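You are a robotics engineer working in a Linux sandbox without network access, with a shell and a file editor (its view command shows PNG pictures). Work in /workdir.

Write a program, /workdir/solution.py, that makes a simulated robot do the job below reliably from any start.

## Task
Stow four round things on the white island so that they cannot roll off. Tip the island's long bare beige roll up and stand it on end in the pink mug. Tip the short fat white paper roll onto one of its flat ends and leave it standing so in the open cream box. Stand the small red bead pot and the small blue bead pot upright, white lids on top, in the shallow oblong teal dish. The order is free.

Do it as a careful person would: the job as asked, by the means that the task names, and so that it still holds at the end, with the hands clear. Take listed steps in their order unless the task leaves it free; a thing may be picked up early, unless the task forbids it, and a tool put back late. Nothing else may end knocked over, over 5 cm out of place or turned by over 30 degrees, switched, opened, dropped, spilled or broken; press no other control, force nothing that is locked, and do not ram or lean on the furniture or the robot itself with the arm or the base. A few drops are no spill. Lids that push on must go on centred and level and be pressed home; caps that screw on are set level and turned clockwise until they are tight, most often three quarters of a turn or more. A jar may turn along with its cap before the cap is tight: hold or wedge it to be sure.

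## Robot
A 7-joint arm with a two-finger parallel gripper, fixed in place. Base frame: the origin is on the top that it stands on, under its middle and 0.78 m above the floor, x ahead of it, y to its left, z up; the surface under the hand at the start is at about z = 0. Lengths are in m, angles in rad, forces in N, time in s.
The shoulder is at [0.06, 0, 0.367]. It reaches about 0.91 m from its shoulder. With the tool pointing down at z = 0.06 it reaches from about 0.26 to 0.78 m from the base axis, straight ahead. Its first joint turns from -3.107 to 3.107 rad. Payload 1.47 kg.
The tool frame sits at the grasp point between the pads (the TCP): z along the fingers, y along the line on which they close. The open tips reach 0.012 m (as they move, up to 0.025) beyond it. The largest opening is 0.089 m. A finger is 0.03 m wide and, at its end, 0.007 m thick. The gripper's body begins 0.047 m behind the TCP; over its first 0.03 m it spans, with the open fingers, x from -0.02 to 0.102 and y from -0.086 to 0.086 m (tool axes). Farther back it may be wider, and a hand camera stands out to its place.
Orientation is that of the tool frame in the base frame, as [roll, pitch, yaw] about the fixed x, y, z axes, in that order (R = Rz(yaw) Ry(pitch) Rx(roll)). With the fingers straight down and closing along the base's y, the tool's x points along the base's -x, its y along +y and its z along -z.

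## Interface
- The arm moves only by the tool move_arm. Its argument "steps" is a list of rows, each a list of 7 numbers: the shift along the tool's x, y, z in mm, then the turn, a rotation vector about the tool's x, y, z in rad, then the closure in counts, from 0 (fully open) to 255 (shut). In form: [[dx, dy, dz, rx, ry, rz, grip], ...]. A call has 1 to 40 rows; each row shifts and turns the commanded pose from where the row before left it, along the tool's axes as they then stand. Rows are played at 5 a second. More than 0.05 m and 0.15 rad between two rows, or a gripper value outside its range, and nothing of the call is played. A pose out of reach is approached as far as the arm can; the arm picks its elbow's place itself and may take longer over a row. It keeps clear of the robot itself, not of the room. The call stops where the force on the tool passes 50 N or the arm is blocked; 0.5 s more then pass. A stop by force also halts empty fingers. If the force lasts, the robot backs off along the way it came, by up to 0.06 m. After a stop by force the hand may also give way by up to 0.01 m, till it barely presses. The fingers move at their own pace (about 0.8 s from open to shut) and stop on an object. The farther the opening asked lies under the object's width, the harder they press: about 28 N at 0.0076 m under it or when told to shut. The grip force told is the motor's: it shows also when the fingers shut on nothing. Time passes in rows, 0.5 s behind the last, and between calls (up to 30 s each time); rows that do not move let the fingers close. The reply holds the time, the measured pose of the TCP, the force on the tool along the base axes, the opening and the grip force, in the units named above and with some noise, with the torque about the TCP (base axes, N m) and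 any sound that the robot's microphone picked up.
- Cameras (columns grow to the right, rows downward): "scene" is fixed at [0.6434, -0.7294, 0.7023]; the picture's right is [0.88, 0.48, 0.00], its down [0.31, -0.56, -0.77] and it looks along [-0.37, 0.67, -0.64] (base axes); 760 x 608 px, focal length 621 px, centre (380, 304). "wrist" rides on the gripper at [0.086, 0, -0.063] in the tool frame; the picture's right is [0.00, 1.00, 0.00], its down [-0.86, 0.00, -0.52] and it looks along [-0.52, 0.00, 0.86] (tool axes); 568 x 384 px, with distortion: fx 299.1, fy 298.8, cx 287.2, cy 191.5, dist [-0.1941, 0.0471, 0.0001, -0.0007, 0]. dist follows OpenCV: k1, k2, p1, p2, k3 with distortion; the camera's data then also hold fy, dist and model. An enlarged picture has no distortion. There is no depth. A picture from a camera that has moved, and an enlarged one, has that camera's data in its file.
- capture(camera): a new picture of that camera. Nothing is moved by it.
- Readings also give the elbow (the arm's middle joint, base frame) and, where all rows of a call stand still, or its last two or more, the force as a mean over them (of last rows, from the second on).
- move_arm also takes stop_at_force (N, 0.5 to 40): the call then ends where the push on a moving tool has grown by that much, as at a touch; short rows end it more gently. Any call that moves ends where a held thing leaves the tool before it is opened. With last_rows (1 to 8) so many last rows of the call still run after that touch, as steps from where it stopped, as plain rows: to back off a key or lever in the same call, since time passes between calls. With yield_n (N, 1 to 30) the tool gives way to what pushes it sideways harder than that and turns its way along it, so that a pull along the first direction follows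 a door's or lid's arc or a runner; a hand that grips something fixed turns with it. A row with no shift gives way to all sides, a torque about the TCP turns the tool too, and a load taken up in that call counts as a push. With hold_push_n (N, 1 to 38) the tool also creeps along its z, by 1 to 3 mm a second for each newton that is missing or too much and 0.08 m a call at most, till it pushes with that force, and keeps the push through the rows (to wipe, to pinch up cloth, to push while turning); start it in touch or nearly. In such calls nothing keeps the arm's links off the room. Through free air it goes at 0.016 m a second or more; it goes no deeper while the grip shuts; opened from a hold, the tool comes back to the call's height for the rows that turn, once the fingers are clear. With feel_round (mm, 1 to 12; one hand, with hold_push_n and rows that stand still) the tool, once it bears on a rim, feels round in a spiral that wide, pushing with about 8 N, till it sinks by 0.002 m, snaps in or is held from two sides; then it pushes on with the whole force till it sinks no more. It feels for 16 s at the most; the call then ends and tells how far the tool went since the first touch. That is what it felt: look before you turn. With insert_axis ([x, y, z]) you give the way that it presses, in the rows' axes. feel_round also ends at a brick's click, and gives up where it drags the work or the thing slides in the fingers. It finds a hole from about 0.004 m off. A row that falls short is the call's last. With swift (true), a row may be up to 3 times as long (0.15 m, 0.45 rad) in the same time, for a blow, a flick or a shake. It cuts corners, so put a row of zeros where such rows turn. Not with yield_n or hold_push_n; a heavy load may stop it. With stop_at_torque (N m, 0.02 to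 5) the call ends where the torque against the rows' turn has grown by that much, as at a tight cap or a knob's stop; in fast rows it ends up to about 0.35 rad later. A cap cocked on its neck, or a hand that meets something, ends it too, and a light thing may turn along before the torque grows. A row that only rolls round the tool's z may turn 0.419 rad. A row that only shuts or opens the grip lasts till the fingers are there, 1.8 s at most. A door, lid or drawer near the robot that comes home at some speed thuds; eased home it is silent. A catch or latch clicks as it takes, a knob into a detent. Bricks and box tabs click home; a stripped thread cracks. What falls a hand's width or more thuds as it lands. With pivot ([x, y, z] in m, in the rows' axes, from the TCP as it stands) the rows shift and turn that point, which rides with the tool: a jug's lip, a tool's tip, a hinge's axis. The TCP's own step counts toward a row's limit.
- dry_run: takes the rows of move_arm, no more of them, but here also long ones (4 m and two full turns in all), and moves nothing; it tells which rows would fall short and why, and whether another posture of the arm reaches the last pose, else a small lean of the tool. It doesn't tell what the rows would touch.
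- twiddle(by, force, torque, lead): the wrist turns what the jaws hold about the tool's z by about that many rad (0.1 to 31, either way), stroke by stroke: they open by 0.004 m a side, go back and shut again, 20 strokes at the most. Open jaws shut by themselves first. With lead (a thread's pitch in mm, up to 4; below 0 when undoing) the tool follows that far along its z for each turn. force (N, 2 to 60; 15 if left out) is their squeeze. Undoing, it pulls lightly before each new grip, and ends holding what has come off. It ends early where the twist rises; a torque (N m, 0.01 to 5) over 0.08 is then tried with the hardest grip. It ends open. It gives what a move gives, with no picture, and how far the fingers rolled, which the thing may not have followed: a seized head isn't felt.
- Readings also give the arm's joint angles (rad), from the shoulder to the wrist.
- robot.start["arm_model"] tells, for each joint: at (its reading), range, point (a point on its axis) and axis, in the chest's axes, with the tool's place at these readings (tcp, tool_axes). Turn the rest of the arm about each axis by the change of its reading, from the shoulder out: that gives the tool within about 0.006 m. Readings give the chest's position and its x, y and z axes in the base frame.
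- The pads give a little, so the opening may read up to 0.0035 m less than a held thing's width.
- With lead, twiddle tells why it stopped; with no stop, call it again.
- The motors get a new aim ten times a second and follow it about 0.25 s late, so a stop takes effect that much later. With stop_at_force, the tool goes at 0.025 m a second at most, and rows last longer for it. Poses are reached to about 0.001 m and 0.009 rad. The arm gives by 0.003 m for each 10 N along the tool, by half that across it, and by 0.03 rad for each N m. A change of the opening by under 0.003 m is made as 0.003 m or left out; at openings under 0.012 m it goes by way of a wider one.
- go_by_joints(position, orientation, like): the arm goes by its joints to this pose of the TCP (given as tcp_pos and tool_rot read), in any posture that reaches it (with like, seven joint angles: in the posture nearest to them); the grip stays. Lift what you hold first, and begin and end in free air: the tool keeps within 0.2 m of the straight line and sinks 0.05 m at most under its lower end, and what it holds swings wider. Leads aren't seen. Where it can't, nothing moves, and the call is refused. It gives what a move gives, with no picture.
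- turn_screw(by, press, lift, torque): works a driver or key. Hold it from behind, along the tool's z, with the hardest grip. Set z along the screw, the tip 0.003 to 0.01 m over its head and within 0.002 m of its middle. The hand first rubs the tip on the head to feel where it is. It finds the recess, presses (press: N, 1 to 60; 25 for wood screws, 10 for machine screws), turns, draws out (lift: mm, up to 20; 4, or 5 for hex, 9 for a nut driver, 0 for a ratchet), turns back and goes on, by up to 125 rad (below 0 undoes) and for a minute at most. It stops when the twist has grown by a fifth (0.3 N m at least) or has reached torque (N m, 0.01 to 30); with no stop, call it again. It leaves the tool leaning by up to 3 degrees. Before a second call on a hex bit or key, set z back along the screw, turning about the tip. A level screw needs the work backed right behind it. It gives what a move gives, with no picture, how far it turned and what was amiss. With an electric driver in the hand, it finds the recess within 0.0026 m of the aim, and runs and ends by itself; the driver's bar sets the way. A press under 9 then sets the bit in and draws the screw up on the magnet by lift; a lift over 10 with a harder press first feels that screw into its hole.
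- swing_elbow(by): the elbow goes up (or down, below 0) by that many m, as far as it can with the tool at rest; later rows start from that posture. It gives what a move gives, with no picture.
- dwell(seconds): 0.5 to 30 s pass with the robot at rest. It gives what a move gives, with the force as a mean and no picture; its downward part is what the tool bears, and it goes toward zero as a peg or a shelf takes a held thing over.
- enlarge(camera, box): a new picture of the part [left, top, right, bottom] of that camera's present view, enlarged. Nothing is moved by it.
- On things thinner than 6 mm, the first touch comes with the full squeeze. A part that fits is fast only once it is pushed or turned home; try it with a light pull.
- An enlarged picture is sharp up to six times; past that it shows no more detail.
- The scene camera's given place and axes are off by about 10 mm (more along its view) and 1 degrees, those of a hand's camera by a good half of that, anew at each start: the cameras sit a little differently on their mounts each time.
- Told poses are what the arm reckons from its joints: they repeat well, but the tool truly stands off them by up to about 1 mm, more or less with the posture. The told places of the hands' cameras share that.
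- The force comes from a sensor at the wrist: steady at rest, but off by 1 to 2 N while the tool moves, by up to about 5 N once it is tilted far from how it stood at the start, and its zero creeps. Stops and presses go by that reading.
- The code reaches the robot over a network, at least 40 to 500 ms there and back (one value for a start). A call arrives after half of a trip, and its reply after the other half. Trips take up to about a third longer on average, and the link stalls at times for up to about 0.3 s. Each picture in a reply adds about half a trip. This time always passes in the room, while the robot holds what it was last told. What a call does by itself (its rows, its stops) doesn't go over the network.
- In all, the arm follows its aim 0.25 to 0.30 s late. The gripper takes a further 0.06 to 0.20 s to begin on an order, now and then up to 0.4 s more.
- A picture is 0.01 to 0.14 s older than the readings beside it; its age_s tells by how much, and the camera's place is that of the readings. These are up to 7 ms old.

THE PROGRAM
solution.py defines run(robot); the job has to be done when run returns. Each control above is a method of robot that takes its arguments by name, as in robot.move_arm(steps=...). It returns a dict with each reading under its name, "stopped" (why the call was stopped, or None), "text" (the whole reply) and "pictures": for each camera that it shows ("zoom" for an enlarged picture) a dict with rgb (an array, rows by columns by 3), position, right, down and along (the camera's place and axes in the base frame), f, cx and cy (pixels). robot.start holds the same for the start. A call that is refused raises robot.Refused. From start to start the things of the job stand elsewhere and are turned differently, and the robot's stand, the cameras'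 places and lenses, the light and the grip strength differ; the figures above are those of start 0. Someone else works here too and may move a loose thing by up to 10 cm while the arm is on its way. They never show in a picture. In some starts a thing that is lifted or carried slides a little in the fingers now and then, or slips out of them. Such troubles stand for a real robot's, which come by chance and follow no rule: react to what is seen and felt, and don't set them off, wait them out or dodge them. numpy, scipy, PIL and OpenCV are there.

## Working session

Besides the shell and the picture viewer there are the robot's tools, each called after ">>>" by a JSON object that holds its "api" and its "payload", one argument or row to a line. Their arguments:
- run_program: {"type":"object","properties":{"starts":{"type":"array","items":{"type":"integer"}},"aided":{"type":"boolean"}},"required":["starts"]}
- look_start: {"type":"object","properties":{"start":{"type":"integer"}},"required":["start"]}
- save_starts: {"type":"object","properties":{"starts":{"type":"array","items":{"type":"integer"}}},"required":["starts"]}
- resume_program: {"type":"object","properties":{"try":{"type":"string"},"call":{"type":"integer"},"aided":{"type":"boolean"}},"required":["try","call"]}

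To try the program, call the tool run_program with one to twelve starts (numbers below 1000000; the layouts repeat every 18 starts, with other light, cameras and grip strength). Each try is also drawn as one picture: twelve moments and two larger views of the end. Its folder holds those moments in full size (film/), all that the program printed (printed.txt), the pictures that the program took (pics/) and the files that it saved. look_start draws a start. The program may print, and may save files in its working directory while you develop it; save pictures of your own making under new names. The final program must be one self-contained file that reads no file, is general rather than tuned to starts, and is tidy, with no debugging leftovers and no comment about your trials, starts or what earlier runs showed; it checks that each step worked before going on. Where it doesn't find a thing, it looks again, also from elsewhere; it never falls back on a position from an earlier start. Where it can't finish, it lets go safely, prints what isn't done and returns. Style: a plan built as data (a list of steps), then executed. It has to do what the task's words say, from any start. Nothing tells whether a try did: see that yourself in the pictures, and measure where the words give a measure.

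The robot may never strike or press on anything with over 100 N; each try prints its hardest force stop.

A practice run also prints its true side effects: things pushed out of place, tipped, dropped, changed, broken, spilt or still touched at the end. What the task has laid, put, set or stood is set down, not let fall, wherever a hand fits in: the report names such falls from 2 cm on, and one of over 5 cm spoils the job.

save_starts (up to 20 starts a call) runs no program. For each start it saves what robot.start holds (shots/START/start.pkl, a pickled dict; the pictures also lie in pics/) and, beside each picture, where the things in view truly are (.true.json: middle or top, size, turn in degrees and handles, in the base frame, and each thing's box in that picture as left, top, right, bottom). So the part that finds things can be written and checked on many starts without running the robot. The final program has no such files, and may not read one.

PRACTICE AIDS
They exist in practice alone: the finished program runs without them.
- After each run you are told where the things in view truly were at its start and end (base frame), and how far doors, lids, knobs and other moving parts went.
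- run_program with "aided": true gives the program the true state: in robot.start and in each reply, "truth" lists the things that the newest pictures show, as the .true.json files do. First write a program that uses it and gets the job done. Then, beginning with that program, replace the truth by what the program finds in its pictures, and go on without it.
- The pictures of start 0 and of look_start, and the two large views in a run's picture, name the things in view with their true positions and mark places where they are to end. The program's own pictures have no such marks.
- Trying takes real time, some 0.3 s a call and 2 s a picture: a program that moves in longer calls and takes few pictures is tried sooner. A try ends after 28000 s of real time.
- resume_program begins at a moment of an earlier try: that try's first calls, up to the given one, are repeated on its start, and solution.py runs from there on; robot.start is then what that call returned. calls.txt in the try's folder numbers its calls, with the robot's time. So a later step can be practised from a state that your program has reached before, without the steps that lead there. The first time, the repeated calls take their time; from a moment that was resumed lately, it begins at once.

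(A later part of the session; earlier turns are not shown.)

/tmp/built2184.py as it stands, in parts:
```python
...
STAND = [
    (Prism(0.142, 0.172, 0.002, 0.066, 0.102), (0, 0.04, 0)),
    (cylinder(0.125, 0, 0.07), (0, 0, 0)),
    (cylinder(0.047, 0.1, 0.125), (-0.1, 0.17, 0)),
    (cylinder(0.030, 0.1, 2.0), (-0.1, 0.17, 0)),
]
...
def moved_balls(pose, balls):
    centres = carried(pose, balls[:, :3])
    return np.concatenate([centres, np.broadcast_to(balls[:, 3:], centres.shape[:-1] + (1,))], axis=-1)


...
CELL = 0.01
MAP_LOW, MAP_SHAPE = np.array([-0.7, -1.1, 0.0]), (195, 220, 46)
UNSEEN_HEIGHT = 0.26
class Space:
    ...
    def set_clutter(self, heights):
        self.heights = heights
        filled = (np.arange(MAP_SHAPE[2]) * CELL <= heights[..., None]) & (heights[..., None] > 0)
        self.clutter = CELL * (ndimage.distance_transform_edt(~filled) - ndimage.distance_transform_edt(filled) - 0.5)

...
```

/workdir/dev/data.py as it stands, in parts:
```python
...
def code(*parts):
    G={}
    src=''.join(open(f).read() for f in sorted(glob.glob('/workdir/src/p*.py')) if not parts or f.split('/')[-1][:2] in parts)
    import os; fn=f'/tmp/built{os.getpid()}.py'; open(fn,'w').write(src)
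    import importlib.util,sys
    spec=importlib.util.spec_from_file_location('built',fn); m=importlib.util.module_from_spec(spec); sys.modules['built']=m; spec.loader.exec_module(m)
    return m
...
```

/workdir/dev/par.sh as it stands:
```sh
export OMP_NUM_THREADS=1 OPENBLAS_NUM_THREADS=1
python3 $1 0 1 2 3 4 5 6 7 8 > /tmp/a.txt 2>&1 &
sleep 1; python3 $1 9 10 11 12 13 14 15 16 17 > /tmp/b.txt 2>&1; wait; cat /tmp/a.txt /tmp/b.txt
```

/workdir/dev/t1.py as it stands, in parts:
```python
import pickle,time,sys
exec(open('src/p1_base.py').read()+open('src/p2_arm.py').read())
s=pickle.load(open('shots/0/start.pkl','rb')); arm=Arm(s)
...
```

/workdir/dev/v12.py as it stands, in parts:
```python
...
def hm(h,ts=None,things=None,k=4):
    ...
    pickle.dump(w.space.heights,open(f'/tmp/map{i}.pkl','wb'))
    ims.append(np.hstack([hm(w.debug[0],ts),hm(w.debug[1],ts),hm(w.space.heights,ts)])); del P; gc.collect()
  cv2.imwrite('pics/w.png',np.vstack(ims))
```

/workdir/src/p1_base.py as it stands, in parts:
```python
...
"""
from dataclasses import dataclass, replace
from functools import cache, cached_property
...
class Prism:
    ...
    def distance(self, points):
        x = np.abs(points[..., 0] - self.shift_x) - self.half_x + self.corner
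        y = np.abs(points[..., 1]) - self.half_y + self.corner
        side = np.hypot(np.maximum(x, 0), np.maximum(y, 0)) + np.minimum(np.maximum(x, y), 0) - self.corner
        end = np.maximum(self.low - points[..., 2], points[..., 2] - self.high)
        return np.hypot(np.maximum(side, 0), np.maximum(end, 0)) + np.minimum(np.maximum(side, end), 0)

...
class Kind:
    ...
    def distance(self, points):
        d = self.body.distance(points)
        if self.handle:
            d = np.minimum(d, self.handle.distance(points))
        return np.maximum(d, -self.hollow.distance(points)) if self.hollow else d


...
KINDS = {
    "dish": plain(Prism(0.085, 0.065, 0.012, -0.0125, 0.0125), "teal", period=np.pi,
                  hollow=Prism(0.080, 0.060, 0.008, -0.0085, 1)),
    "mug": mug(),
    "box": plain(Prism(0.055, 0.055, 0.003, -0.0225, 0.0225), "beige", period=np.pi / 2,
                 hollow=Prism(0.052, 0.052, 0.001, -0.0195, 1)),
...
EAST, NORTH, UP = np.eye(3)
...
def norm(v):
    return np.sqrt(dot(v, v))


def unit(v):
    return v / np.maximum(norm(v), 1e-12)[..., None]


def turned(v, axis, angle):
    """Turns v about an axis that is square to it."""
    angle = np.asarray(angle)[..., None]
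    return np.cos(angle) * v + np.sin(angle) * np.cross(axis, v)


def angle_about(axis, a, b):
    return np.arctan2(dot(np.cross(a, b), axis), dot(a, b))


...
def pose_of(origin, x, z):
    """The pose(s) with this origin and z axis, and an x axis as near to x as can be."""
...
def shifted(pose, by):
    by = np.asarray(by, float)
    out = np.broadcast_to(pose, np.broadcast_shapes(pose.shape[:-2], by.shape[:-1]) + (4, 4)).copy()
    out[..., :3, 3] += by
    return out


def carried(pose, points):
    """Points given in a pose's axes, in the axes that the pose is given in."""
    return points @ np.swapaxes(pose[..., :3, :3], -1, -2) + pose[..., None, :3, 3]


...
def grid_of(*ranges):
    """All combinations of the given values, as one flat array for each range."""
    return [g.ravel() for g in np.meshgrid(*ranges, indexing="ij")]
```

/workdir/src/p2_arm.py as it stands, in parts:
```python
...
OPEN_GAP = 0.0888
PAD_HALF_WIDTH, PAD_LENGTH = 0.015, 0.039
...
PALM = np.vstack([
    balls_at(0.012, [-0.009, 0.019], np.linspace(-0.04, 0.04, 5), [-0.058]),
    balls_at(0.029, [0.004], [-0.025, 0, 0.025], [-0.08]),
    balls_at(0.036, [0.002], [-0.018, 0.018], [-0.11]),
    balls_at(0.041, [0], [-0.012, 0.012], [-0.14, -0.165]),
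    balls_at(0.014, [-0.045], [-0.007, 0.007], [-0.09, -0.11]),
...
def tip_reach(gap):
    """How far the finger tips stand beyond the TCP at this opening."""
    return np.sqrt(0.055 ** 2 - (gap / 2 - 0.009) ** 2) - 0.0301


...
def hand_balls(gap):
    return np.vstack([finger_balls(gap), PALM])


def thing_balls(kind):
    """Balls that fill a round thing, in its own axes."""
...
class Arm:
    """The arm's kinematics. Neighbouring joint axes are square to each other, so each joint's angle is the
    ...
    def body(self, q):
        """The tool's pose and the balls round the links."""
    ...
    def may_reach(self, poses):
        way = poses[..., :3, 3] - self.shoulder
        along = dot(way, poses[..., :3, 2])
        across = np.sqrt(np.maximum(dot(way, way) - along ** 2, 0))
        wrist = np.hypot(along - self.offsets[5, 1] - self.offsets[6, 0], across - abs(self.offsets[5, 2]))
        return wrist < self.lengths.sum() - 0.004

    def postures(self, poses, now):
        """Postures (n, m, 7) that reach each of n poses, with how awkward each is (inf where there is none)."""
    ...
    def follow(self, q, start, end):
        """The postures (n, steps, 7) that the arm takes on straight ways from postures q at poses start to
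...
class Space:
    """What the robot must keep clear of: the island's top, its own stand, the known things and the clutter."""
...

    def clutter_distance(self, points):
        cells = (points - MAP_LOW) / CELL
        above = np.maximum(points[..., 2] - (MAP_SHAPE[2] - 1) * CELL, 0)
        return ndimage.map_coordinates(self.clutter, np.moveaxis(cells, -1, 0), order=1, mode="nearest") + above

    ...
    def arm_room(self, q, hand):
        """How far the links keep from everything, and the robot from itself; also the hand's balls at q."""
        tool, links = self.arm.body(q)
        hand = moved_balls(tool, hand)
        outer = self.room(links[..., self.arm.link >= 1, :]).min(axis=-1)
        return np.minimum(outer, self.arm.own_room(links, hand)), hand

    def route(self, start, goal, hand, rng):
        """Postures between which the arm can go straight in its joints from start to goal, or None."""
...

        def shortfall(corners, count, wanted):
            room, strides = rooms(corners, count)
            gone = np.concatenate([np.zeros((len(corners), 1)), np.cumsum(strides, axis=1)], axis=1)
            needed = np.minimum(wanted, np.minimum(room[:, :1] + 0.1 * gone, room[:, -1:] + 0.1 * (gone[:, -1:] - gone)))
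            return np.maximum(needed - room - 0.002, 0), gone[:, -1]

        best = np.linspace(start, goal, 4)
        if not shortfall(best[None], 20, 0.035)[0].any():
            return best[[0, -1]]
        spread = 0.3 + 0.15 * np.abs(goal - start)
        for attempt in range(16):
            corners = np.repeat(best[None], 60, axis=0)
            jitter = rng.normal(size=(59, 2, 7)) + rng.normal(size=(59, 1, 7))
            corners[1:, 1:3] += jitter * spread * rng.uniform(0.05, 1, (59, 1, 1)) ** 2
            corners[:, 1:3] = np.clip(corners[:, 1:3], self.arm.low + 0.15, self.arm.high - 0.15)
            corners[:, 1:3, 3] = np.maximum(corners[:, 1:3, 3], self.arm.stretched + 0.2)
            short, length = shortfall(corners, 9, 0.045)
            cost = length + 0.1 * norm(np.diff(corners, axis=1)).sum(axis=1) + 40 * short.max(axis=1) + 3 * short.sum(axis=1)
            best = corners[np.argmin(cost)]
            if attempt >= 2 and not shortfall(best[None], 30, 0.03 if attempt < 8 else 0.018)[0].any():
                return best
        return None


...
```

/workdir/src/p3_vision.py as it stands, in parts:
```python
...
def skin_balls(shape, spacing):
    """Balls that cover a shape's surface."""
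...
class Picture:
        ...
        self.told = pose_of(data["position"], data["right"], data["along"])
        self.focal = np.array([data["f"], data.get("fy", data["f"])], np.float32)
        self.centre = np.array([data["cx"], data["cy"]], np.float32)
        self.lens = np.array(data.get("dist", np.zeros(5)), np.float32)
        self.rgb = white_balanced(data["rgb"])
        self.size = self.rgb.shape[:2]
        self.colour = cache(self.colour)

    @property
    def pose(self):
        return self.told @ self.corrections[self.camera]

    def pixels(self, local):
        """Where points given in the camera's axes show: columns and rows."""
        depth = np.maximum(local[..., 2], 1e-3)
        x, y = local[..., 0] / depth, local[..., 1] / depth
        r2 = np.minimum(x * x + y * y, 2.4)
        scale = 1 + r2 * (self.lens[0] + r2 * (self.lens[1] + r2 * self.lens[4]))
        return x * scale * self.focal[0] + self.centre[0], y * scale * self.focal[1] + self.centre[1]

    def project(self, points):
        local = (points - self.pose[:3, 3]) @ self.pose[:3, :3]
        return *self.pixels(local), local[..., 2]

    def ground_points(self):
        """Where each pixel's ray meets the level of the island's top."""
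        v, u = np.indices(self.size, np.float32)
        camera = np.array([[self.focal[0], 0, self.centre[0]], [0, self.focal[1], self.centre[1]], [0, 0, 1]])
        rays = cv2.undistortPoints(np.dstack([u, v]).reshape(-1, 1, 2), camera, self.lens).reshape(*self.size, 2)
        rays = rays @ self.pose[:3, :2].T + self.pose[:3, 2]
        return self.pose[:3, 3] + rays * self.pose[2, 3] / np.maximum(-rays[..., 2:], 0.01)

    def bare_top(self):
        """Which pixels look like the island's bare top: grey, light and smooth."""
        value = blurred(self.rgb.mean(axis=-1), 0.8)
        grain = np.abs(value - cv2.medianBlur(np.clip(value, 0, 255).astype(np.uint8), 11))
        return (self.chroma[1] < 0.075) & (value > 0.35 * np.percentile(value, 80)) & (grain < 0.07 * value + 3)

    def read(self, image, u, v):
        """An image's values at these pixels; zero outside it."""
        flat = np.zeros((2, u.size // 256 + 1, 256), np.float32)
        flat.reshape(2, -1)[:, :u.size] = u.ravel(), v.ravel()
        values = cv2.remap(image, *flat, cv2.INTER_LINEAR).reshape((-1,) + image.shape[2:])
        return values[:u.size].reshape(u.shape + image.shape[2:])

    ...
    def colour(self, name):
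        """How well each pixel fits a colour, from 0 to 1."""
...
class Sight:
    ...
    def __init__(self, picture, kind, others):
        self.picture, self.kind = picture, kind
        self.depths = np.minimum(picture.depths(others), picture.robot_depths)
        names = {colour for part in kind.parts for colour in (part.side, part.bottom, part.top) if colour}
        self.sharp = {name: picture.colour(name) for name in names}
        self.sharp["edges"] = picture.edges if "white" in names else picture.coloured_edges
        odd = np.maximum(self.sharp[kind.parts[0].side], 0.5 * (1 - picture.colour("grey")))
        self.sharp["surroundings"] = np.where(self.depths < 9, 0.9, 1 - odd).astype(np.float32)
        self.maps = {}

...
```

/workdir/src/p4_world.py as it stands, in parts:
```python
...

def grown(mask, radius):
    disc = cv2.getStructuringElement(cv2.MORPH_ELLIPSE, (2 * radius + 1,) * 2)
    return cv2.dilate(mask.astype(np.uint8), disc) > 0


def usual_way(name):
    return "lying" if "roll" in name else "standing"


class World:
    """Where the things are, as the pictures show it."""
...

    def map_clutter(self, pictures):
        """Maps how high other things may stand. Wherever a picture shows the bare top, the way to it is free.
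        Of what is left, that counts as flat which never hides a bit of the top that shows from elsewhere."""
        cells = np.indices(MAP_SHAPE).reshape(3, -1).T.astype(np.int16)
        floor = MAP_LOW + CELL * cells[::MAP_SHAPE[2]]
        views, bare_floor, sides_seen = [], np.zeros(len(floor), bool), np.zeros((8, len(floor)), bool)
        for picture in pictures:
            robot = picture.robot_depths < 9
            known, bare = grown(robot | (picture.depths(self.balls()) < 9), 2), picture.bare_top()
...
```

View /workdir/pics/w.png

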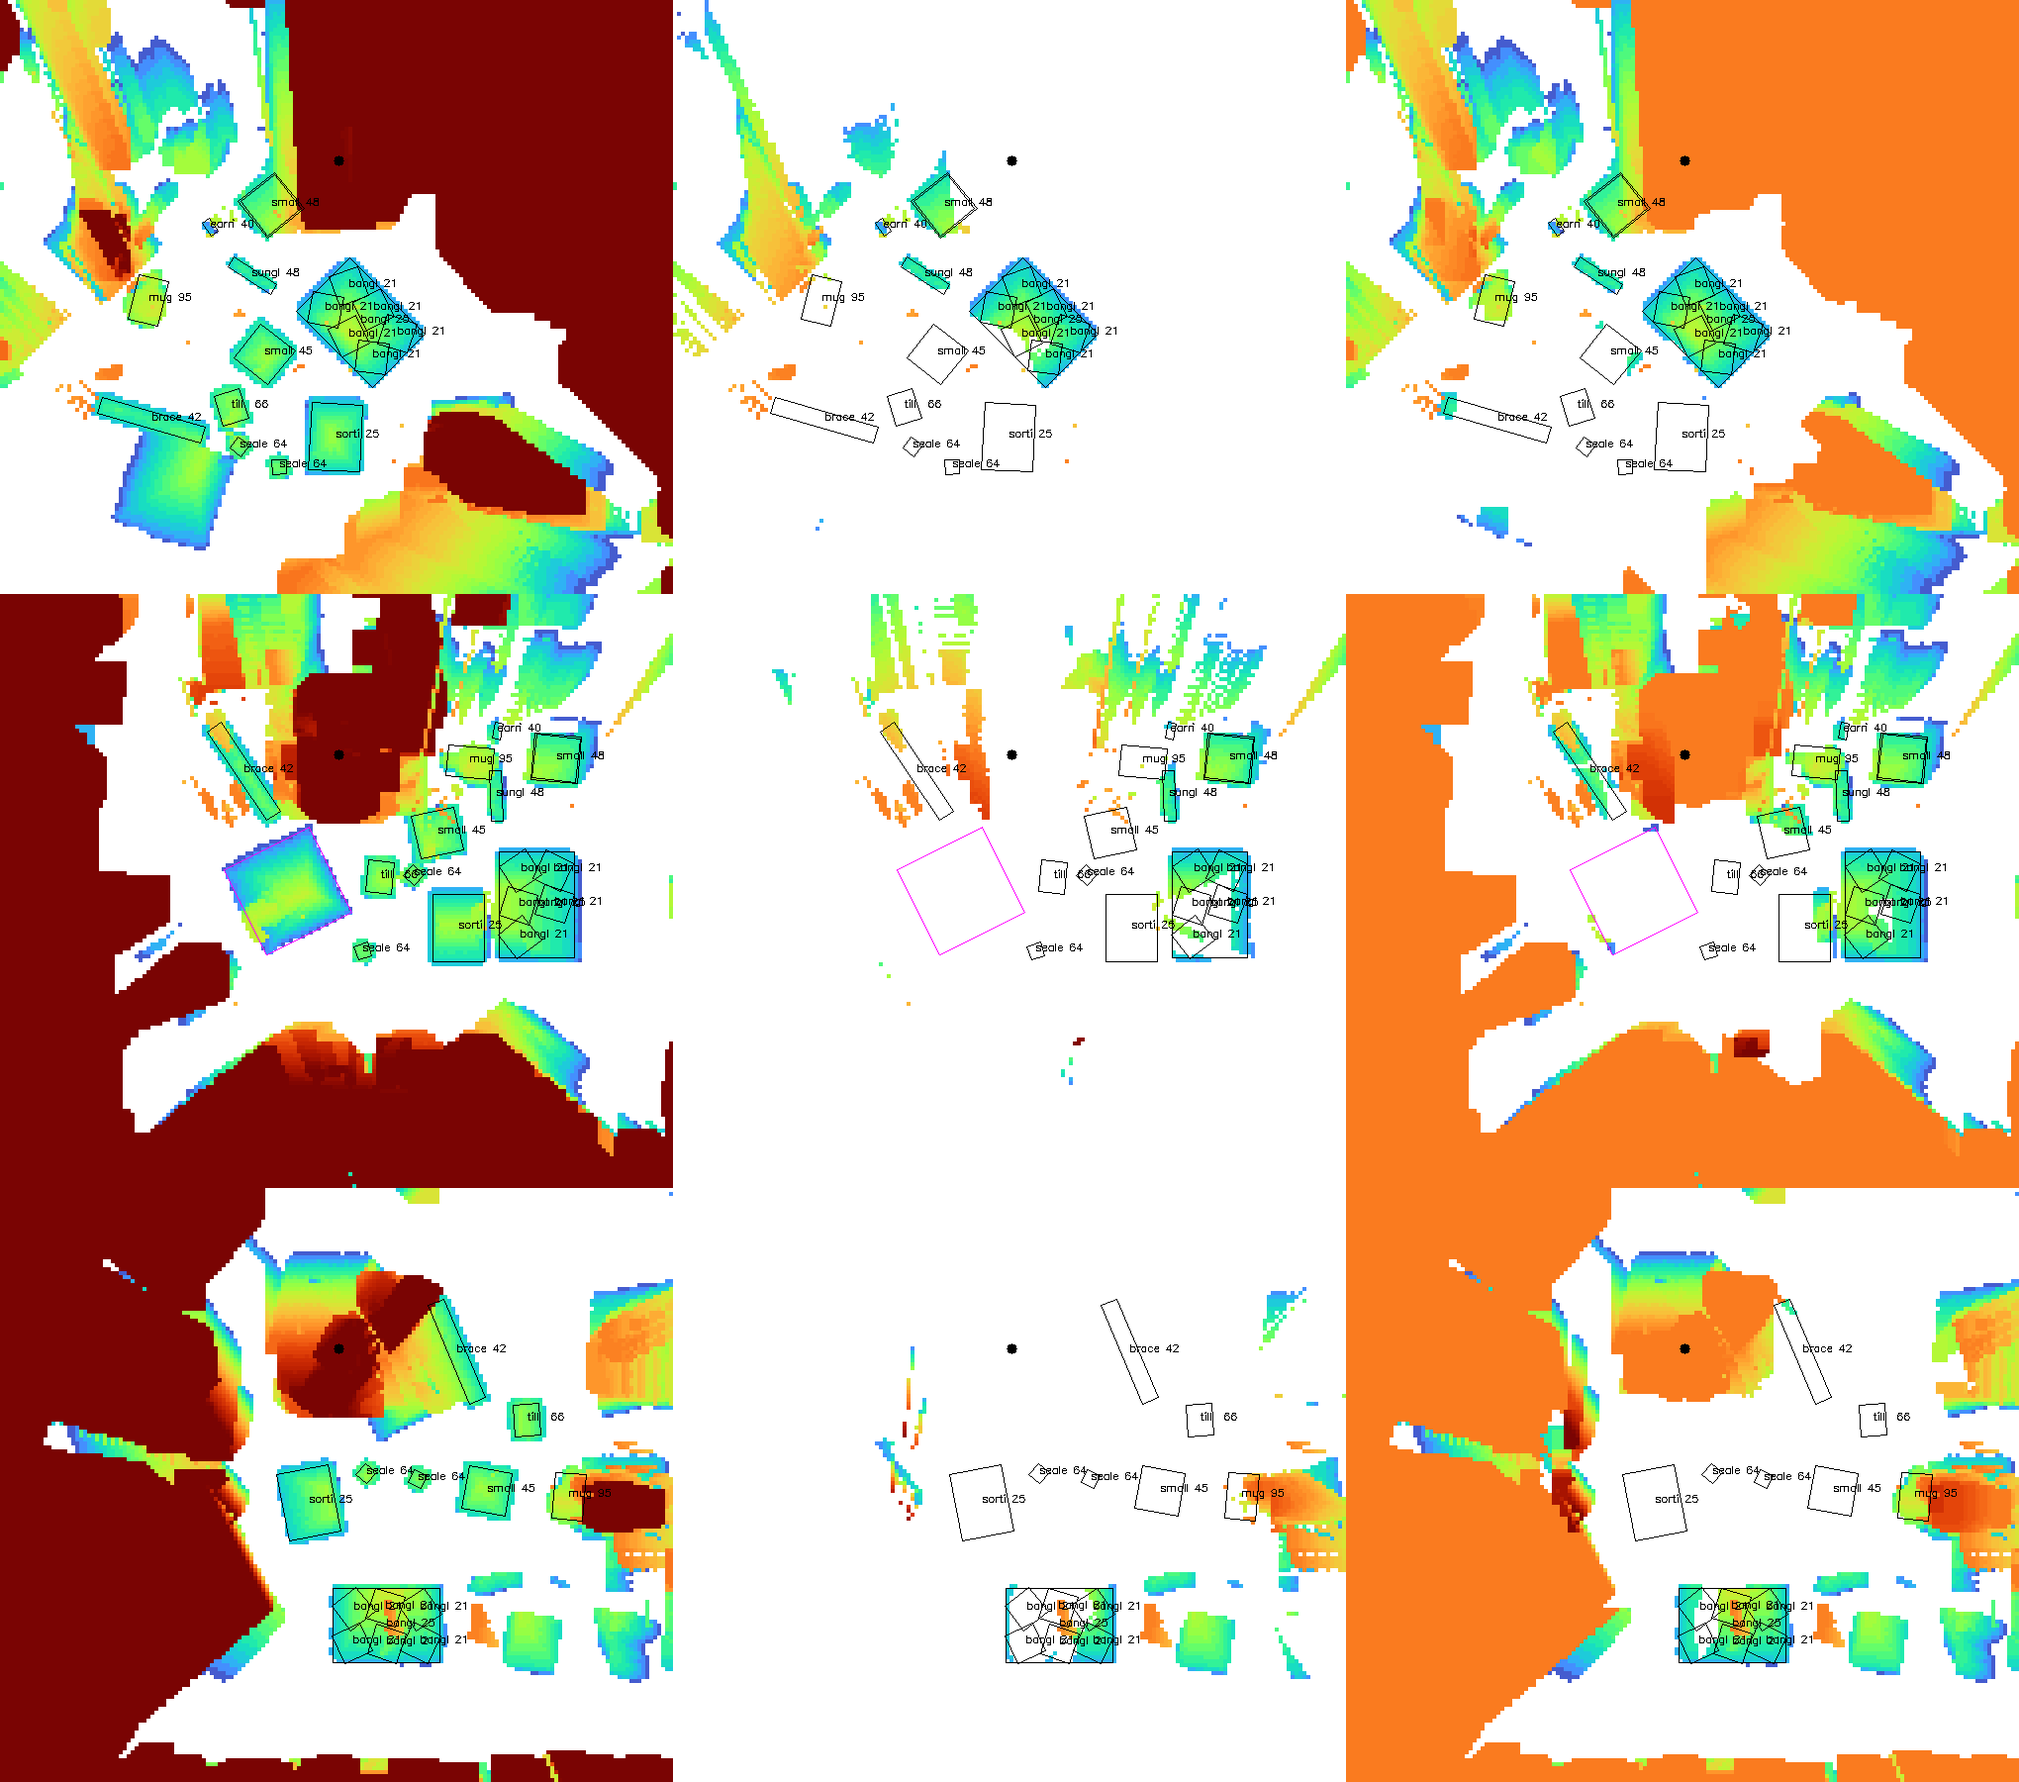

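```bash
cd /workdir; python3 - <<'E'
s=open('src/p4_world.py').read()
a=s.index('    def map_clutter')
s=s[:a]+'''    def free_depths(self, picture):
        """How far each pixel's ray is free: to the bare top, or to a known thing that shows its own colours.
        Also the pixels that show something unknown."""
        depths, fitting = picture.robot_depths, picture.colour("grey") + (picture.rgb.max(axis=-1) < 70)
        for name, pose in self.things.items():
            own = picture.depths(moved_balls(pose, skin_balls(KINDS[name], 0.006)))
            colours = sum(picture.colour(colour) for colour in KINDS[name].colours)
            depths, fitting = np.minimum(depths, own), np.where(own < depths, colours, fitting)
        bare = picture.bare_top()
        free = np.where(np.where(depths < 9, fitting > 0.3, bare), depths, 0).astype(np.float32)
        return cv2.erode(free, disc(3)), ~bare & (cv2.erode(depths, disc(3)) == 9)

    def map_clutter(self, pictures):
        """Maps how high other things may stand, by carving out all that the pictures show to be free.
        Of what is left, that counts as flat which never hides a bit of the top that shows from elsewhere."""
        cells = np.indices(MAP_SHAPE, np.int16).reshape(3, -1).T
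        floor = MAP_LOW + CELL * cells[::MAP_SHAPE[2]]
        bare, sides, unknowns = np.zeros(len(floor), bool), np.zeros((8, len(floor)), bool), []
        for picture in pictures:
            free, unknown = self.free_depths(picture)
            unknowns.append(unknown)
            u, v, depth = picture.project((MAP_LOW + CELL * cells).astype(np.float32))
            cells = cells[(picture.read(free, u, v) < depth + CELL) | (depth < 0.02)]
            u, v, depth = picture.project(floor)
            bare |= (picture.read(free, u, v) > 8.9) & (depth > 0)
            side = (angle_about(UP, EAST, (picture.pose[:3, 3] - floor) * [1, 1, 0]) * 4 / np.pi + 8).astype(int) % 8
            sides[side, np.arange(len(floor))] |= (picture.read(picture.robot_depths, u, v) > 8.9) & (depth > 0)
        points = MAP_LOW + CELL * cells
        apart = [prism.distance(points - at) for prism, at in STAND + [(replace(STAND[0][0], low=0), STAND[0][1])]]
        apart += [replace(KINDS[name], hollow=None).distance((points - pose[:3, 3]) @ pose[:3, :3])
                  for name, pose in self.things.items()]
        cells = cells[np.min(apart, axis=0) > 1.2 * CELL]
        witnesses = np.zeros(len(cells))
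        for picture, unknown in zip(pictures, unknowns):
            ground = (picture.ground_points() - MAP_LOW) / CELL
            hides = unknown & (picture.read(np.float32(bare.reshape(MAP_SHAPE[:2])), ground[..., 1], ground[..., 0]) > 0.9)
            u, v, depth = picture.project(MAP_LOW + CELL * cells)
            witnesses += (picture.read(cv2.dilate(np.float32(hides), disc(1)), u, v) > 0.5) & (depth > 0)
        volume = np.zeros(MAP_SHAPE, np.int8)
        volume[tuple(cells.T)] = 1 + witnesses
        levels = CELL * (np.arange(MAP_SHAPE[2]) + 0.5)
        grounded = (levels * np.logical_and.accumulate(volume > 0, axis=2)).max(axis=2)
        held_up = levels <= ndimage.maximum_filter(grounded, 7)[..., None]
        sure = ((volume > 2) & held_up) | ((volume > 3) & (levels < 0.15))
        proven, hull = (levels * sure).max(axis=2), (levels * (sure | ((volume > 0) & held_up))).max(axis=2)
        well_seen = (sides.sum(axis=0) >= 3).reshape(MAP_SHAPE[:2])
        limit = np.maximum(ndimage.maximum_filter(proven + 0.02 * (proven > 0), 7), np.where(well_seen, 0, UNSEEN_HEIGHT))
        self.space.set_clutter(np.minimum(hull, limit))
'''
a=s.index('def grown'); b=s.index('def usual_way')
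s=s[:a]+'''def disc(radius):
    return cv2.getStructuringElement(cv2.MORPH_ELLIPSE, (2 * radius + 1,) * 2)


'''+s[b:]
open('src/p4_world.py','w').write(s)
s=open('src/p1_base.py').read()
s=s.replace('''    @property
    def search_step''','''    @property
    def colours(self):
        return {colour for part in self.parts for colour in (part.side, part.bottom, part.top) if colour}

    @property
    def search_step''')
open('src/p1_base.py','w').write(s)
s=open('src/p3_vision.py').read()
s=s.replace('''        names = {colour for part in kind.parts for colour in (part.side, part.bottom, part.top) if colour}
''','').replace("for name in names}","for name in kind.colours}").replace('if "white" in names','if "white" in kind.colours')
open('src/p3_vision.py','w').write(s)
s=open('dev/v12.py').read()
s=s.replace("np.hstack([hm(w.debug[0],ts),hm(w.debug[1],ts),hm(w.space.heights,ts)])","hm(w.space.heights,ts)").replace("np.vstack(ims)","np.vstack([np.hstack(ims[k:k+3]) for k in range(0,len(ims),3)])")
open('dev/v12.py','w').write(s)
E
python3 dev/v12.py 0 1 3 5 7 8 10 15 16
```

```text
0 3.878842353820801
1 3.8731496334075928
3 3.6987171173095703
5 3.641833543777466
7 3.763582944869995
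8 3.736576795578003
10 3.640751361846924
15 3.9989631175994873
16 3.935868740081787
```

View /workdir/pics/w.png

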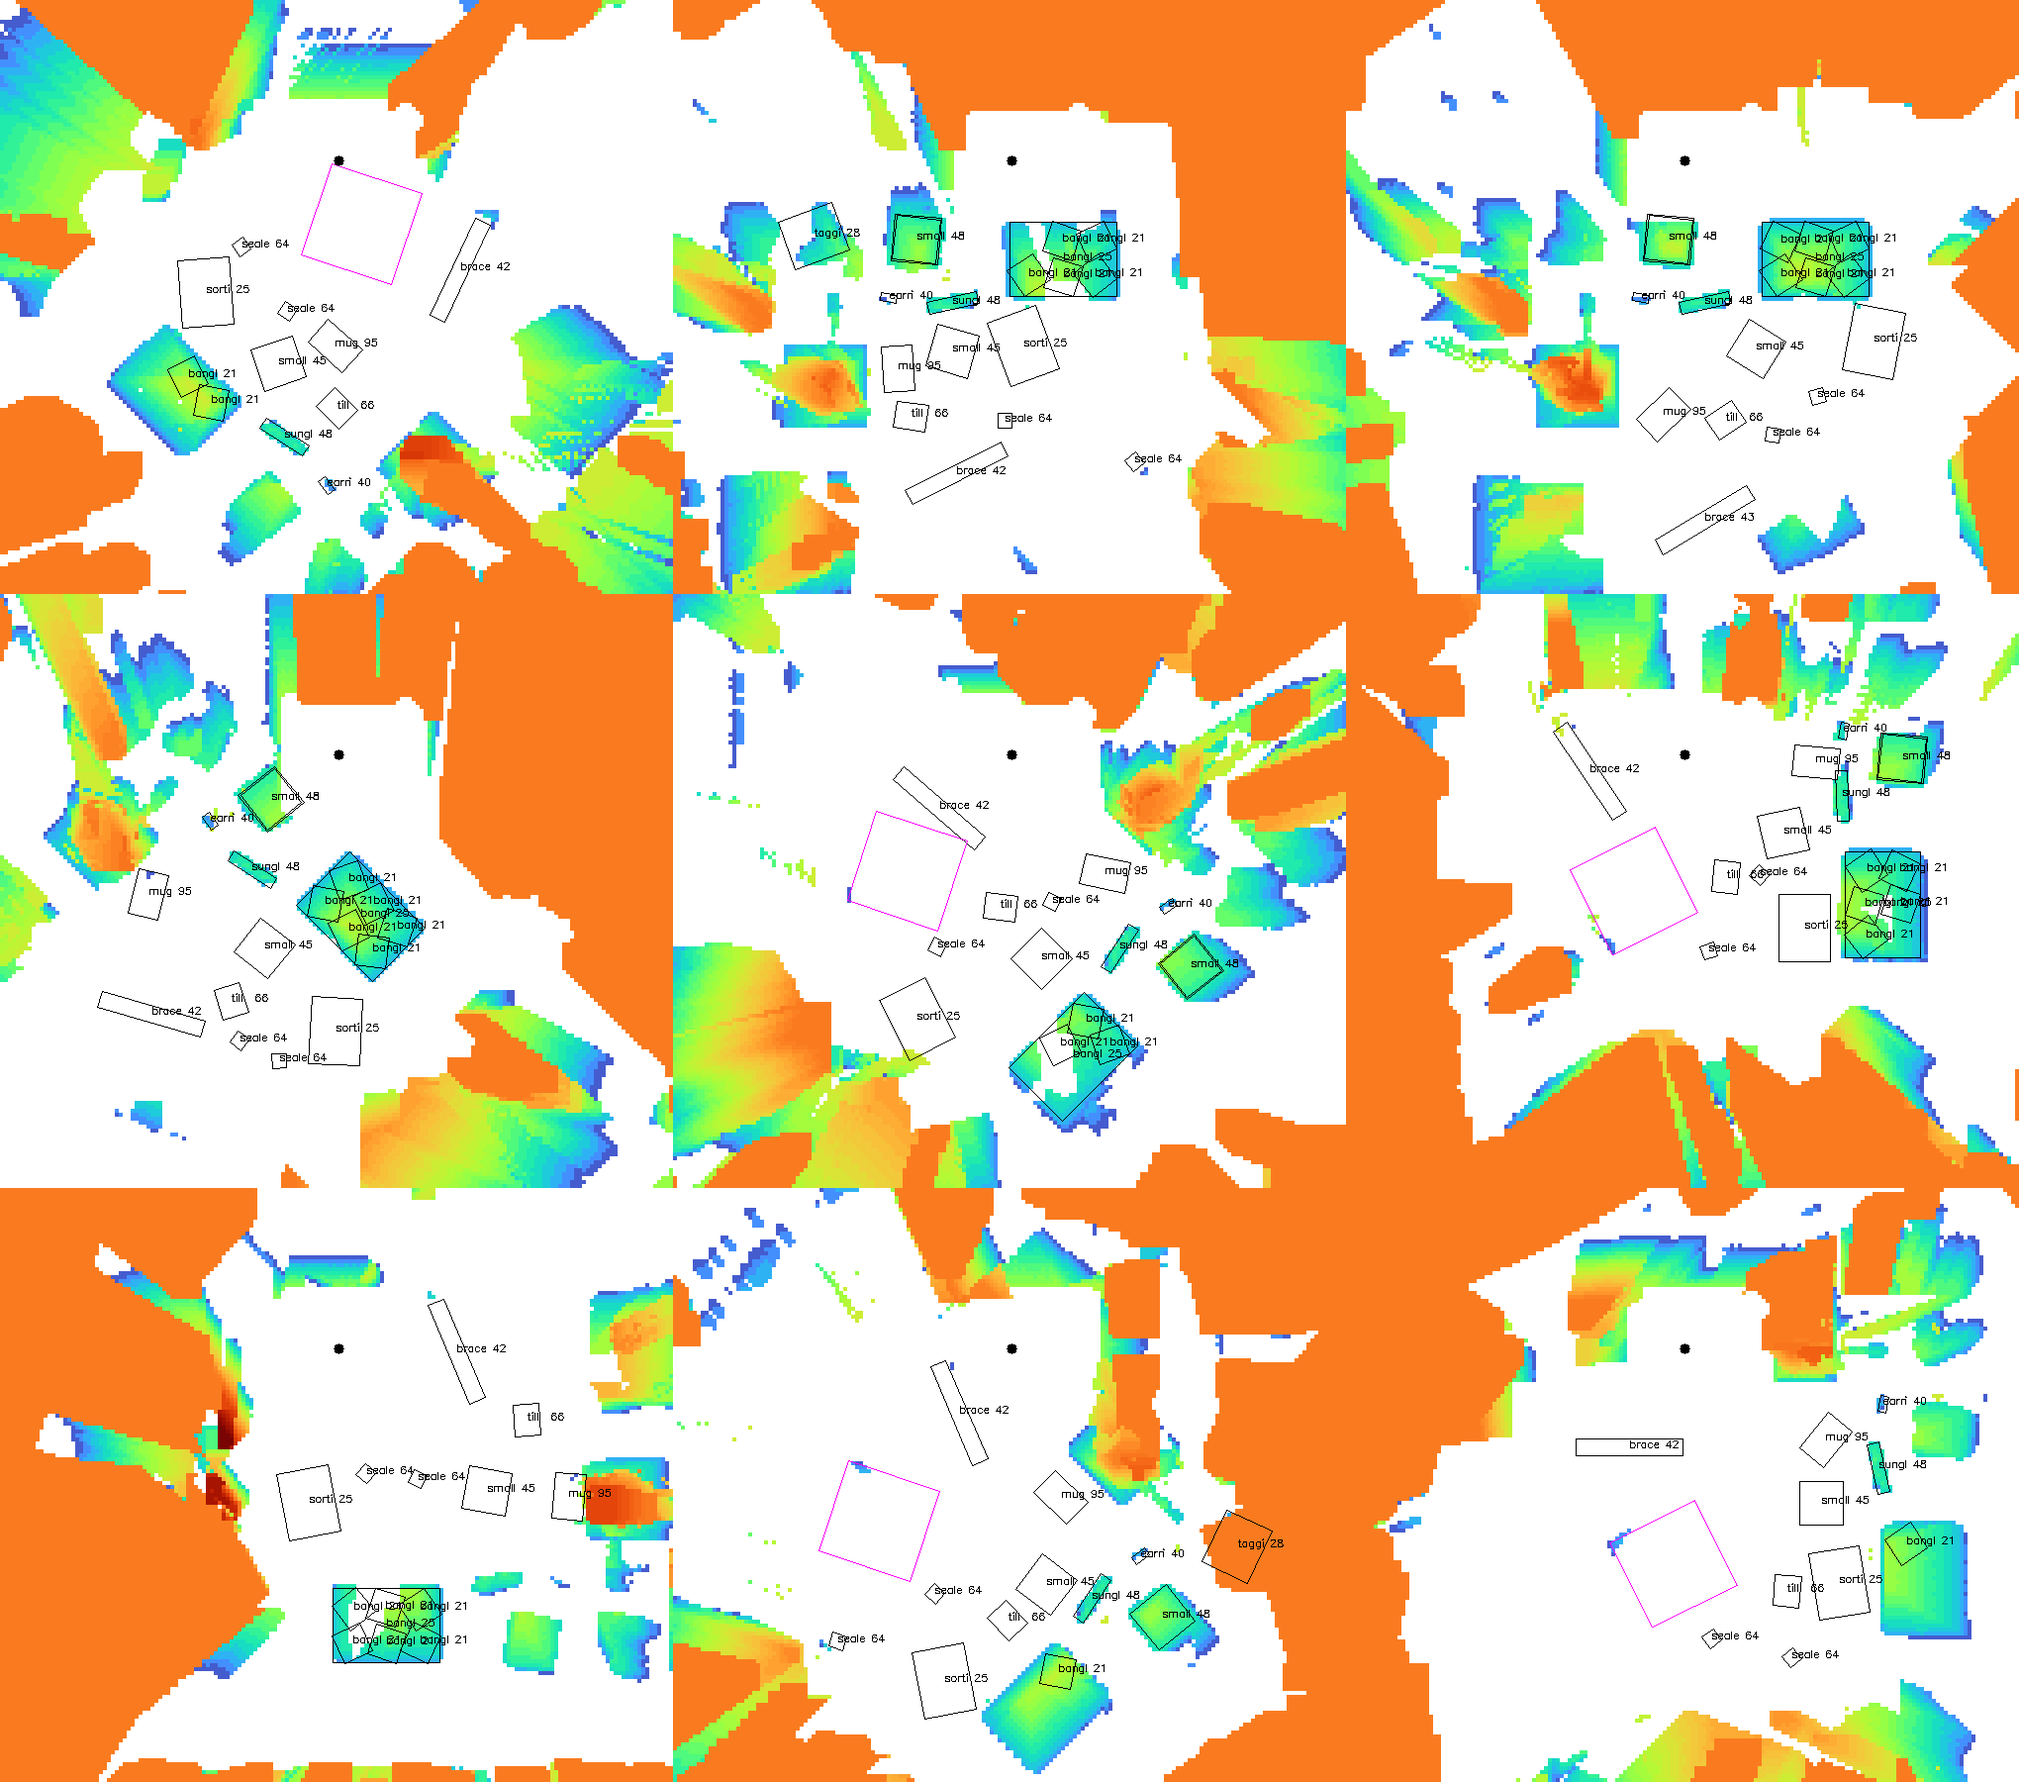

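```bash
cd /workdir
cat > src/p5_plan.py <<'E'
# ---------------------------------------------------------------------------------------------- planning a transfer

BACK_OFF = 0.09


def open_gap(kind):
    return min(2 * kind.body.corner + 0.028, OPEN_GAP)


def release_gap(kind):
    return min(2 * kind.body.corner + 0.018, OPEN_GAP)


def loaded_hand(kind, hold):
    return np.vstack([hand_balls(2 * kind.body.corner), moved_balls(hold, thing_balls(kind))])


def shortfall(room, wanted):
    return np.maximum(1 - room / wanted, 0) ** 2


@cache
def holds_for(kind):
    """Ways to hold a round thing across its axis: its poses in the tool's axes, and a cost for each."""
    radius, half = kind.body.corner, kind.body.high
    tip = tip_reach(2 * radius)
    angle, along, depth = grid_of(np.arange(36) * np.pi / 18, np.linspace(-0.3, 1, 6 if half > 0.1 else 4) * (half - 0.013),
                                  [0.009, 0.013, 0.019])
    axes = np.column_stack([np.cos(angle), 0 * angle, np.sin(angle)])
    holds = pose_of(np.outer(tip - depth, UP) - along[:, None] * axes, NORTH, axes)
    x, _, z = np.moveaxis(carried(holds, np.outer(np.arange(-half, half, 0.001), UP)), -1, 0)
    touch = 0.001 * ((np.abs(x) < PAD_HALF_WIDTH) & (z < tip) & (z > tip - PAD_LENGTH)).sum(axis=1)
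    room = (kind.distance(carried(np.linalg.inv(holds), PALM[:, :3])) - PALM[:, 3]).min(axis=1)
    cost = 2 * shortfall(touch, 0.032) + shortfall(room, 0.016) + 3 * np.abs(along) + 20 * (0.019 - depth)
    good = (touch > 0.02) & (room > 0.005)
    return holds[good], cost[good]


def spun(poses, count, either_end=False):
    """A round thing's poses that are the same as these: turned about its axis, and maybe end for end."""
    poses = np.reshape(poses, (-1, 1, 4, 4))
    axes = poses[..., :3, 2]
    level = np.where(np.abs(axes[..., 2:]) > 0.95, poses[..., :3, 0], unit(np.cross(axes, UP)))
    headings = turned(level, axes, np.arange(count) * 2 * np.pi / count)
    return np.concatenate([pose_of(poses[..., :3, 3], headings, end * axes).reshape(-1, 4, 4)
                           for end in ((1, -1) if either_end else (1,))])


@dataclass
class Visit:
    """Where the hand takes or leaves a thing. Empty, it goes straight along its fingers from or to the posture
    clear; loaded, it goes through the shifts in lift from or to the posture raised."""
    hold: np.ndarray
    thing: np.ndarray
    lift: np.ndarray
    clear: np.ndarray
    raised: np.ndarray
    cost: float

    @property
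    def tool(self):
        return self.thing @ np.linalg.inv(self.hold)


def backed(tool, by=BACK_OFF):
    return shifted(tool, -by * tool[..., :3, 2])


class Site:
    """All visits of the hand to a thing that has one of some poses, narrowed down step by step."""

    def __init__(self, space, name, holds, poses, pose_costs, gap, lifts):
        self.space, self.name, self.holds, self.kind = space, name, holds, KINDS[name]
        self.empty, self.shut = hand_balls(gap), hand_balls(2 * self.kind.body.corner)
        self.poses, self.lifts = poses, np.asarray(lifts)
        self.hold, self.pose = grid_of(np.arange(len(holds)), np.arange(len(poses)))
        self.tool = poses[self.pose] @ np.linalg.inv(holds)[self.hold]
        self.cost = np.broadcast_to(pose_costs, len(poses))[self.pose] + 0.0
        self.keep((self.tool[:, 2, 2] < 0.2) & space.arm.may_reach(self.tool))
        both = np.vstack([self.empty, self.shut])
        height = (self.tool[:, 2, :3] @ both[:, :3].T + self.tool[:, 2, 3:] - both[:, 3]).min(axis=1)
        self.cost += 1.5 * shortfall(height, 0.009)
        self.keep(height > 0.003)

    def keep(self, which):
        self.hold, self.pose, self.tool, self.cost = (a[which] for a in (self.hold, self.pose, self.tool, self.cost))

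    def cheapest(self):
        """For each hold, the least cost of a visit with it."""
        least = np.full(len(self.holds), np.inf)
        np.minimum.at(least, self.hold, self.cost)
        return least

    def room(self, poses, balls, **options):
        return self.space.room(moved_balls(poses, balls), [self.name], **options).min(axis=-1, initial=9)

    def check_hand(self):
        for back in (0, 0.02, 0.045, BACK_OFF):
            room = self.room(backed(self.tool, back), self.empty, top=False)
            self.cost += (2 if back == 0 else 0.7) * shortfall(room, 0.02 + 0.15 * back)
            self.keep(room > 0.004 + 0.08 * back)

    def visits(self, now, rivals, rng, most=350):
        """The visits that the whole arm can make, from among those that are cheapest with their hold's rivals."""
        arm = self.space.arm
        chosen = np.argsort(self.cost + rivals[self.hold] + rng.gumbel(size=len(self.cost)) * 0.4)[:1200]
        q, awkward = arm.postures(self.tool[chosen], now)
        awkward = (awkward + 0.15 * rng.random(awkward.shape)).reshape(len(chosen), 8, -1)
        q = q[np.arange(len(chosen))[:, None], awkward.argmin(axis=2) + np.arange(8) * awkward.shape[2]].reshape(-1, 7)
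        chosen = np.repeat(chosen, 8)
        cost = self.cost[chosen] + awkward.min(axis=2).ravel()
        order = np.argsort(cost + rivals[self.hold[chosen]] + rng.gumbel(size=len(cost)) * 0.25)[:4 * most]
        order = order[np.isfinite(cost[order])]
        order = order[self.space.arm_room(q[order], self.empty)[0] > 0.012][:most]
        if not len(order):
            return []
        chosen, q, cost = chosen[order], q[order], cost[order]
        tool, things = self.tool[chosen], self.poses[self.pose[chosen]]
        out, good = arm.follow(q, tool, backed(tool))
        room = self.space.arm_room(out[:, ::3], self.empty)[0].min(axis=1)
        found, load = [], thing_balls(self.kind)
        for extra, lift in enumerate(self.lifts):
            up, fine, lift_room, load_room = q, good.copy(), room, np.inf
            for start, end in zip(np.vstack([np.zeros(3), lift]), lift):
                track, reached = arm.follow(up, shifted(tool, start), shifted(tool, end))
                up, fine = track[:, -1], fine & reached
                lift_room = np.minimum(lift_room, self.space.arm_room(up, self.shut)[0])
                for shift in np.linspace(start, end, int(norm(end - start) / 0.025) + 2)[1:]:
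                    lift_room = np.minimum(lift_room, self.room(shifted(tool, shift), self.shut) + 0.008)
                    load_room = np.minimum(load_room, self.room(shifted(things, shift), load, top=False))
            fine &= (lift_room > 0.012) & (load_room > self.least_load_room)
            total = cost + 0.4 * extra + 2 * shortfall(lift_room, 0.035) + 1.5 * shortfall(load_room, 0.012)
            found += [(self.hold[chosen[k]], Visit(self.holds[self.hold[chosen[k]]], things[k], lift, out[k, -1], up[k], total[k]))
                      for k in np.flatnonzero(fine)]
        return found


class Pick(Site):
    least_load_room = -0.003

    def __init__(self, space, name, holds, pose):
        kind, away = KINDS[name], 0.05 * unit(pose[:3, 3] * [1, 1, 0])
        poses = spun(pose, 24 if abs(pose[2, 2]) > 0.95 else 60, not kind.has_lid)
        lifts = [np.outer([0.015, 0.03, 0.08], UP), np.outer([0.015, 0.015, 0.1], UP) + np.outer([0, 1, 1], away)]
        super().__init__(space, name, holds, poses, 0, open_gap(kind), lifts)


class Put(Site):
    least_load_room = 0.005

    def __init__(self, space, name, holds, poses, costs, rise):
        count = 24 if abs(poses[0, 2, 2]) > 0.95 else 2
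        super().__init__(space, name, holds, spun(poses, count), np.repeat(costs, count), release_gap(KINDS[name]),
                         [np.outer([0.015, rise], UP)])


def stowing_site(space, name, into, holds):
    """Where a thing can be stood in a container: in its middle, or at either end of an oblong one."""
    kind, container, pose = KINDS[name], KINDS[into], space.things[into]
    hollow, spare = container.hollow, container.hollow.half_y - kind.body.corner
    x, y = grid_of([-0.04, 0.04], [-0.02, 0, 0.02]) if hollow.half_x > hollow.half_y else grid_of([0], [0])
    spots = carried(pose, np.column_stack([x, y, np.full(len(x), hollow.low + kind.body.high)]))
    return Put(space, name, holds, pose_of(spots, EAST, UP), 0.3 * np.abs(y) / spare, container.body.high - hollow.low + 0.035)


def plan_transfer(space, pick, put, hold_costs, now, rng):
    """The cheapest visits to take a thing and to leave it with the same hold and a clear way between, or None."""
    for site, other in ((pick, put), (put, pick), (pick, put)):
        site.keep(np.isfinite(other.cheapest()[site.hold]))
        if site is put or other.cheapest().size and not getattr(site, "checked", False):
            site.check_hand()
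            site.checked = True
    for _ in range(3):
        if not len(pick.cost) or not len(put.cost):
            return None
        takes = pick.visits(now, hold_costs + put.cheapest(), rng)
        rivals = np.full(len(hold_costs), np.inf)
        for hold, visit in takes:
            rivals[hold] = min(rivals[hold], visit.cost + hold_costs[hold])
        leaves = put.visits(now, rivals, rng) if takes else []
        pairs = sorted(((hold_costs[hold] + take.cost + leave.cost + 0.2 * norm(take.raised - leave.raised), take, leave)
                        for hold, take in takes for same, leave in leaves if same == hold), key=lambda pair: pair[0])
        without = space.without(pick.name)
        for cost, take, leave in pairs[:40:8]:
            if without.route(take.raised, leave.raised, loaded_hand(pick.kind, take.hold), rng) is not None:
                return cost, take, leave
    return None
E
python3 - <<'E'
s=open('/workdir/src/p2_arm.py').read()
s=s.replace('''    def clutter_distance(self''','''    def without(self, name):
        other = copy(self)
        other.things = {key: pose for key, pose in self.things.items() if key != name}
        return other

    def clutter_distance(self''')
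s=s.replace("def shortfall(corners","def lack(corners").replace("shortfall(best","lack(best").replace("= shortfall(corners","= lack(corners")
open('/workdir/src/p2_arm.py','w').write(s)
s=open('/workdir/src/p1_base.py').read()
s=s.replace("from dataclasses","from copy import copy\nfrom dataclasses")
open('/workdir/src/p1_base.py','w').write(s)
E
python3 dev/v12.py 2 4 6 9 11 12 13 14 17 >/dev/null; mkdir -p dev/cache; cp /tmp/cal*.pkl /tmp/map*.pkl dev/cache/
cat > dev/pl1.py <<'E'
import sys,time; sys.path.insert(0,'/workdir/dev')
from data import *
m=code('p1','p2','p3','p4','p5')
def space(i):
    s=pickle.load(open(f'/workdir/shots/{i}/start.pkl','rb')); sp=m.Space(m.Arm(s))
    sp.things.update(pickle.load(open(f'/workdir/dev/cache/cal{i}.pkl','rb'))[0]); sp.set_clutter(pickle.load(open(f'/workdir/dev/cache/map{i}.pkl','rb')))
    return sp,np.array(s['joint angles'])
def tilt(v): return int(np.degrees(np.arccos(-v.tool[2,2]))*np.sign(v.tool[2,0]))
if __name__=='__main__':
  for i in map(int,sys.argv[1:]):
    sp,q=space(i); rng=np.random.default_rng(0); line=f'{i:2d}'
    for st in m.PLAN:
        n=st['thing']; t=time.time(); holds,hc=m.holds_for(m.KINDS[n])
        pick=m.Pick(sp,n,holds,sp.things[n]); put=m.stowing_site(sp,n,st['into'],holds); a=(len(pick.cost),len(put.cost))
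        r=m.plan_transfer(sp,pick,put,hc,q,rng)
        if r is None: line+=f'|{n[:4]} FAIL {a} {len(pick.cost)} {len(put.cost)}'; continue
        c,take,leave=r; sp.things[n]=leave.thing; q=leave.clear
        line+=f'|{n[:4]} {c:.1f}({take.cost:.1f},{leave.cost:.1f}) {tilt(take)},{tilt(leave)} {time.time()-t:.0f}s'
    print(line,flush=True)
E
bash dev/par.sh dev/pl1.py
```

```text
 0|red  1.0(0.3,0.4) 0,0 3s|blue 0.5(0.1,0.1) -20,-20 3s|pape 1.6(0.2,0.7) 34,-59 1s|long 1.2(0.5,0.2) 0,-90 2s
 1|red  1.0(0.3,0.3) -30,-30 3s|blue 0.6(0.2,0.1) -30,-30 3s|pape 1.4(0.3,0.4) 30,-59 1s|long 1.3(0.5,0.1) -11,-90 1s
 2|red  0.8(0.3,0.4) 0,0 3s|blue 0.5(0.1,0.2) 0,0 4s|pape 2.2(0.8,0.4) 60,-30 1s|long 1.3(0.3,0.2) -6,-90 2s
 3|red  0.8(0.3,0.3) 9,9 3s|blue 0.4(0.1,0.1) 20,20 3s|pape 1.4(0.2,0.6) -30,60 1s|long FAIL (0, 3697) 0 0
 4|red  0.8(0.3,0.3) -30,-30 4s|blue 0.4(0.1,0.1) -30,-30 3s|pape 1.7(0.4,0.6) 32,-59 2s|long 1.1(0.2,0.2) 9,-80 2s
 5|red  0.8(0.3,0.3) -20,-20 3s|blue 0.4(0.1,0.1) -20,-20 3s|pape 1.6(0.2,0.6) -40,49 1s|long 1.6(0.8,0.2) 0,90 1s
 6|red  0.5(0.2,0.2) 20,20 2s|blue 0.3(0.1,0.1) 9,9 2s|pape 1.7(0.2,0.6) 41,-50 1s|long 1.3(0.3,0.2) 20,-70 1s
 7|red  1.2(0.4,0.4) 20,20 2s|blue 0.7(0.2,0.2) 29,29 2s|pape 1.5(0.2,0.5) -40,49 2s|long 1.6(0.5,0.2) 0,90 2s
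 8|red  0.8(0.3,0.3) 9,9 3s|blue 0.4(0.1,0.1) 9,9 2s|pape 1.6(0.2,0.6) 49,-40 2s|long FAIL (864, 5767) 138 397
 9|red  0.8(0.3,0.2) 29,29 3s|blue 0.4(0.1,0.1) 9,9 2s|pape 1.8(0.4,0.5) -32,60 1s|long 3.2(1.8,0.5) -18,-90 1s
10|red  0.7(0.2,0.3) -20,-20 3s|blue 0.4(0.1,0.1) -30,-30 3s|pape 1.4(0.3,0.6) 49,-40 2s|long 1.5(0.4,0.4) -5,-90 2s
11|red  0.7(0.3,0.3) -20,-20 3s|blue 0.8(0.2,0.2) -40,-40 2s|pape 2.8(0.6,1.4) -26,70 1s|long FAIL (0, 3957) 0 0
12|red  0.9(0.3,0.3) -30,-30 3s|blue 0.5(0.2,0.1) -20,-20 2s|pape 1.8(0.1,0.9) -20,70 1s|long 1.5(0.4,0.4) 20,-70 2s
13|red  1.1(0.5,0.4) -10,-10 3s|blue 0.5(0.1,0.2) -20,-20 3s|pape 1.9(0.5,0.6) 41,-50 2s|long 1.3(0.3,0.3) -10,80 2s
14|red  0.9(0.4,0.4) -20,-20 2s|blue 0.5(0.1,0.2) -20,-20 2s|pape 1.7(0.3,0.6) 41,-50 1s|long 1.2(0.5,0.1) 30,-59 1s
15|red  1.1(0.4,0.5) -50,-50 2s|blue 1.3(0.4,0.4) 39,39 1s|pape 1.7(0.2,0.7) 32,-59 1s|long 1.9(0.9,0.2) 20,-70 2s
16|red  0.7(0.2,0.2) -30,-30 3s|blue 0.7(0.3,0.1) -30,-30 2s|pape 1.4(0.1,0.6) -26,70 1s|long 1.4(0.4,0.2) 0,90 2s
17|red  0.8(0.2,0.4) 29,29 2s|blue 0.4(0.1,0.1) 39,39 2s|pape 2.7(0.8,0.8) -30,70 1s|long 1.6(0.7,0.1) -29,60 1s
```

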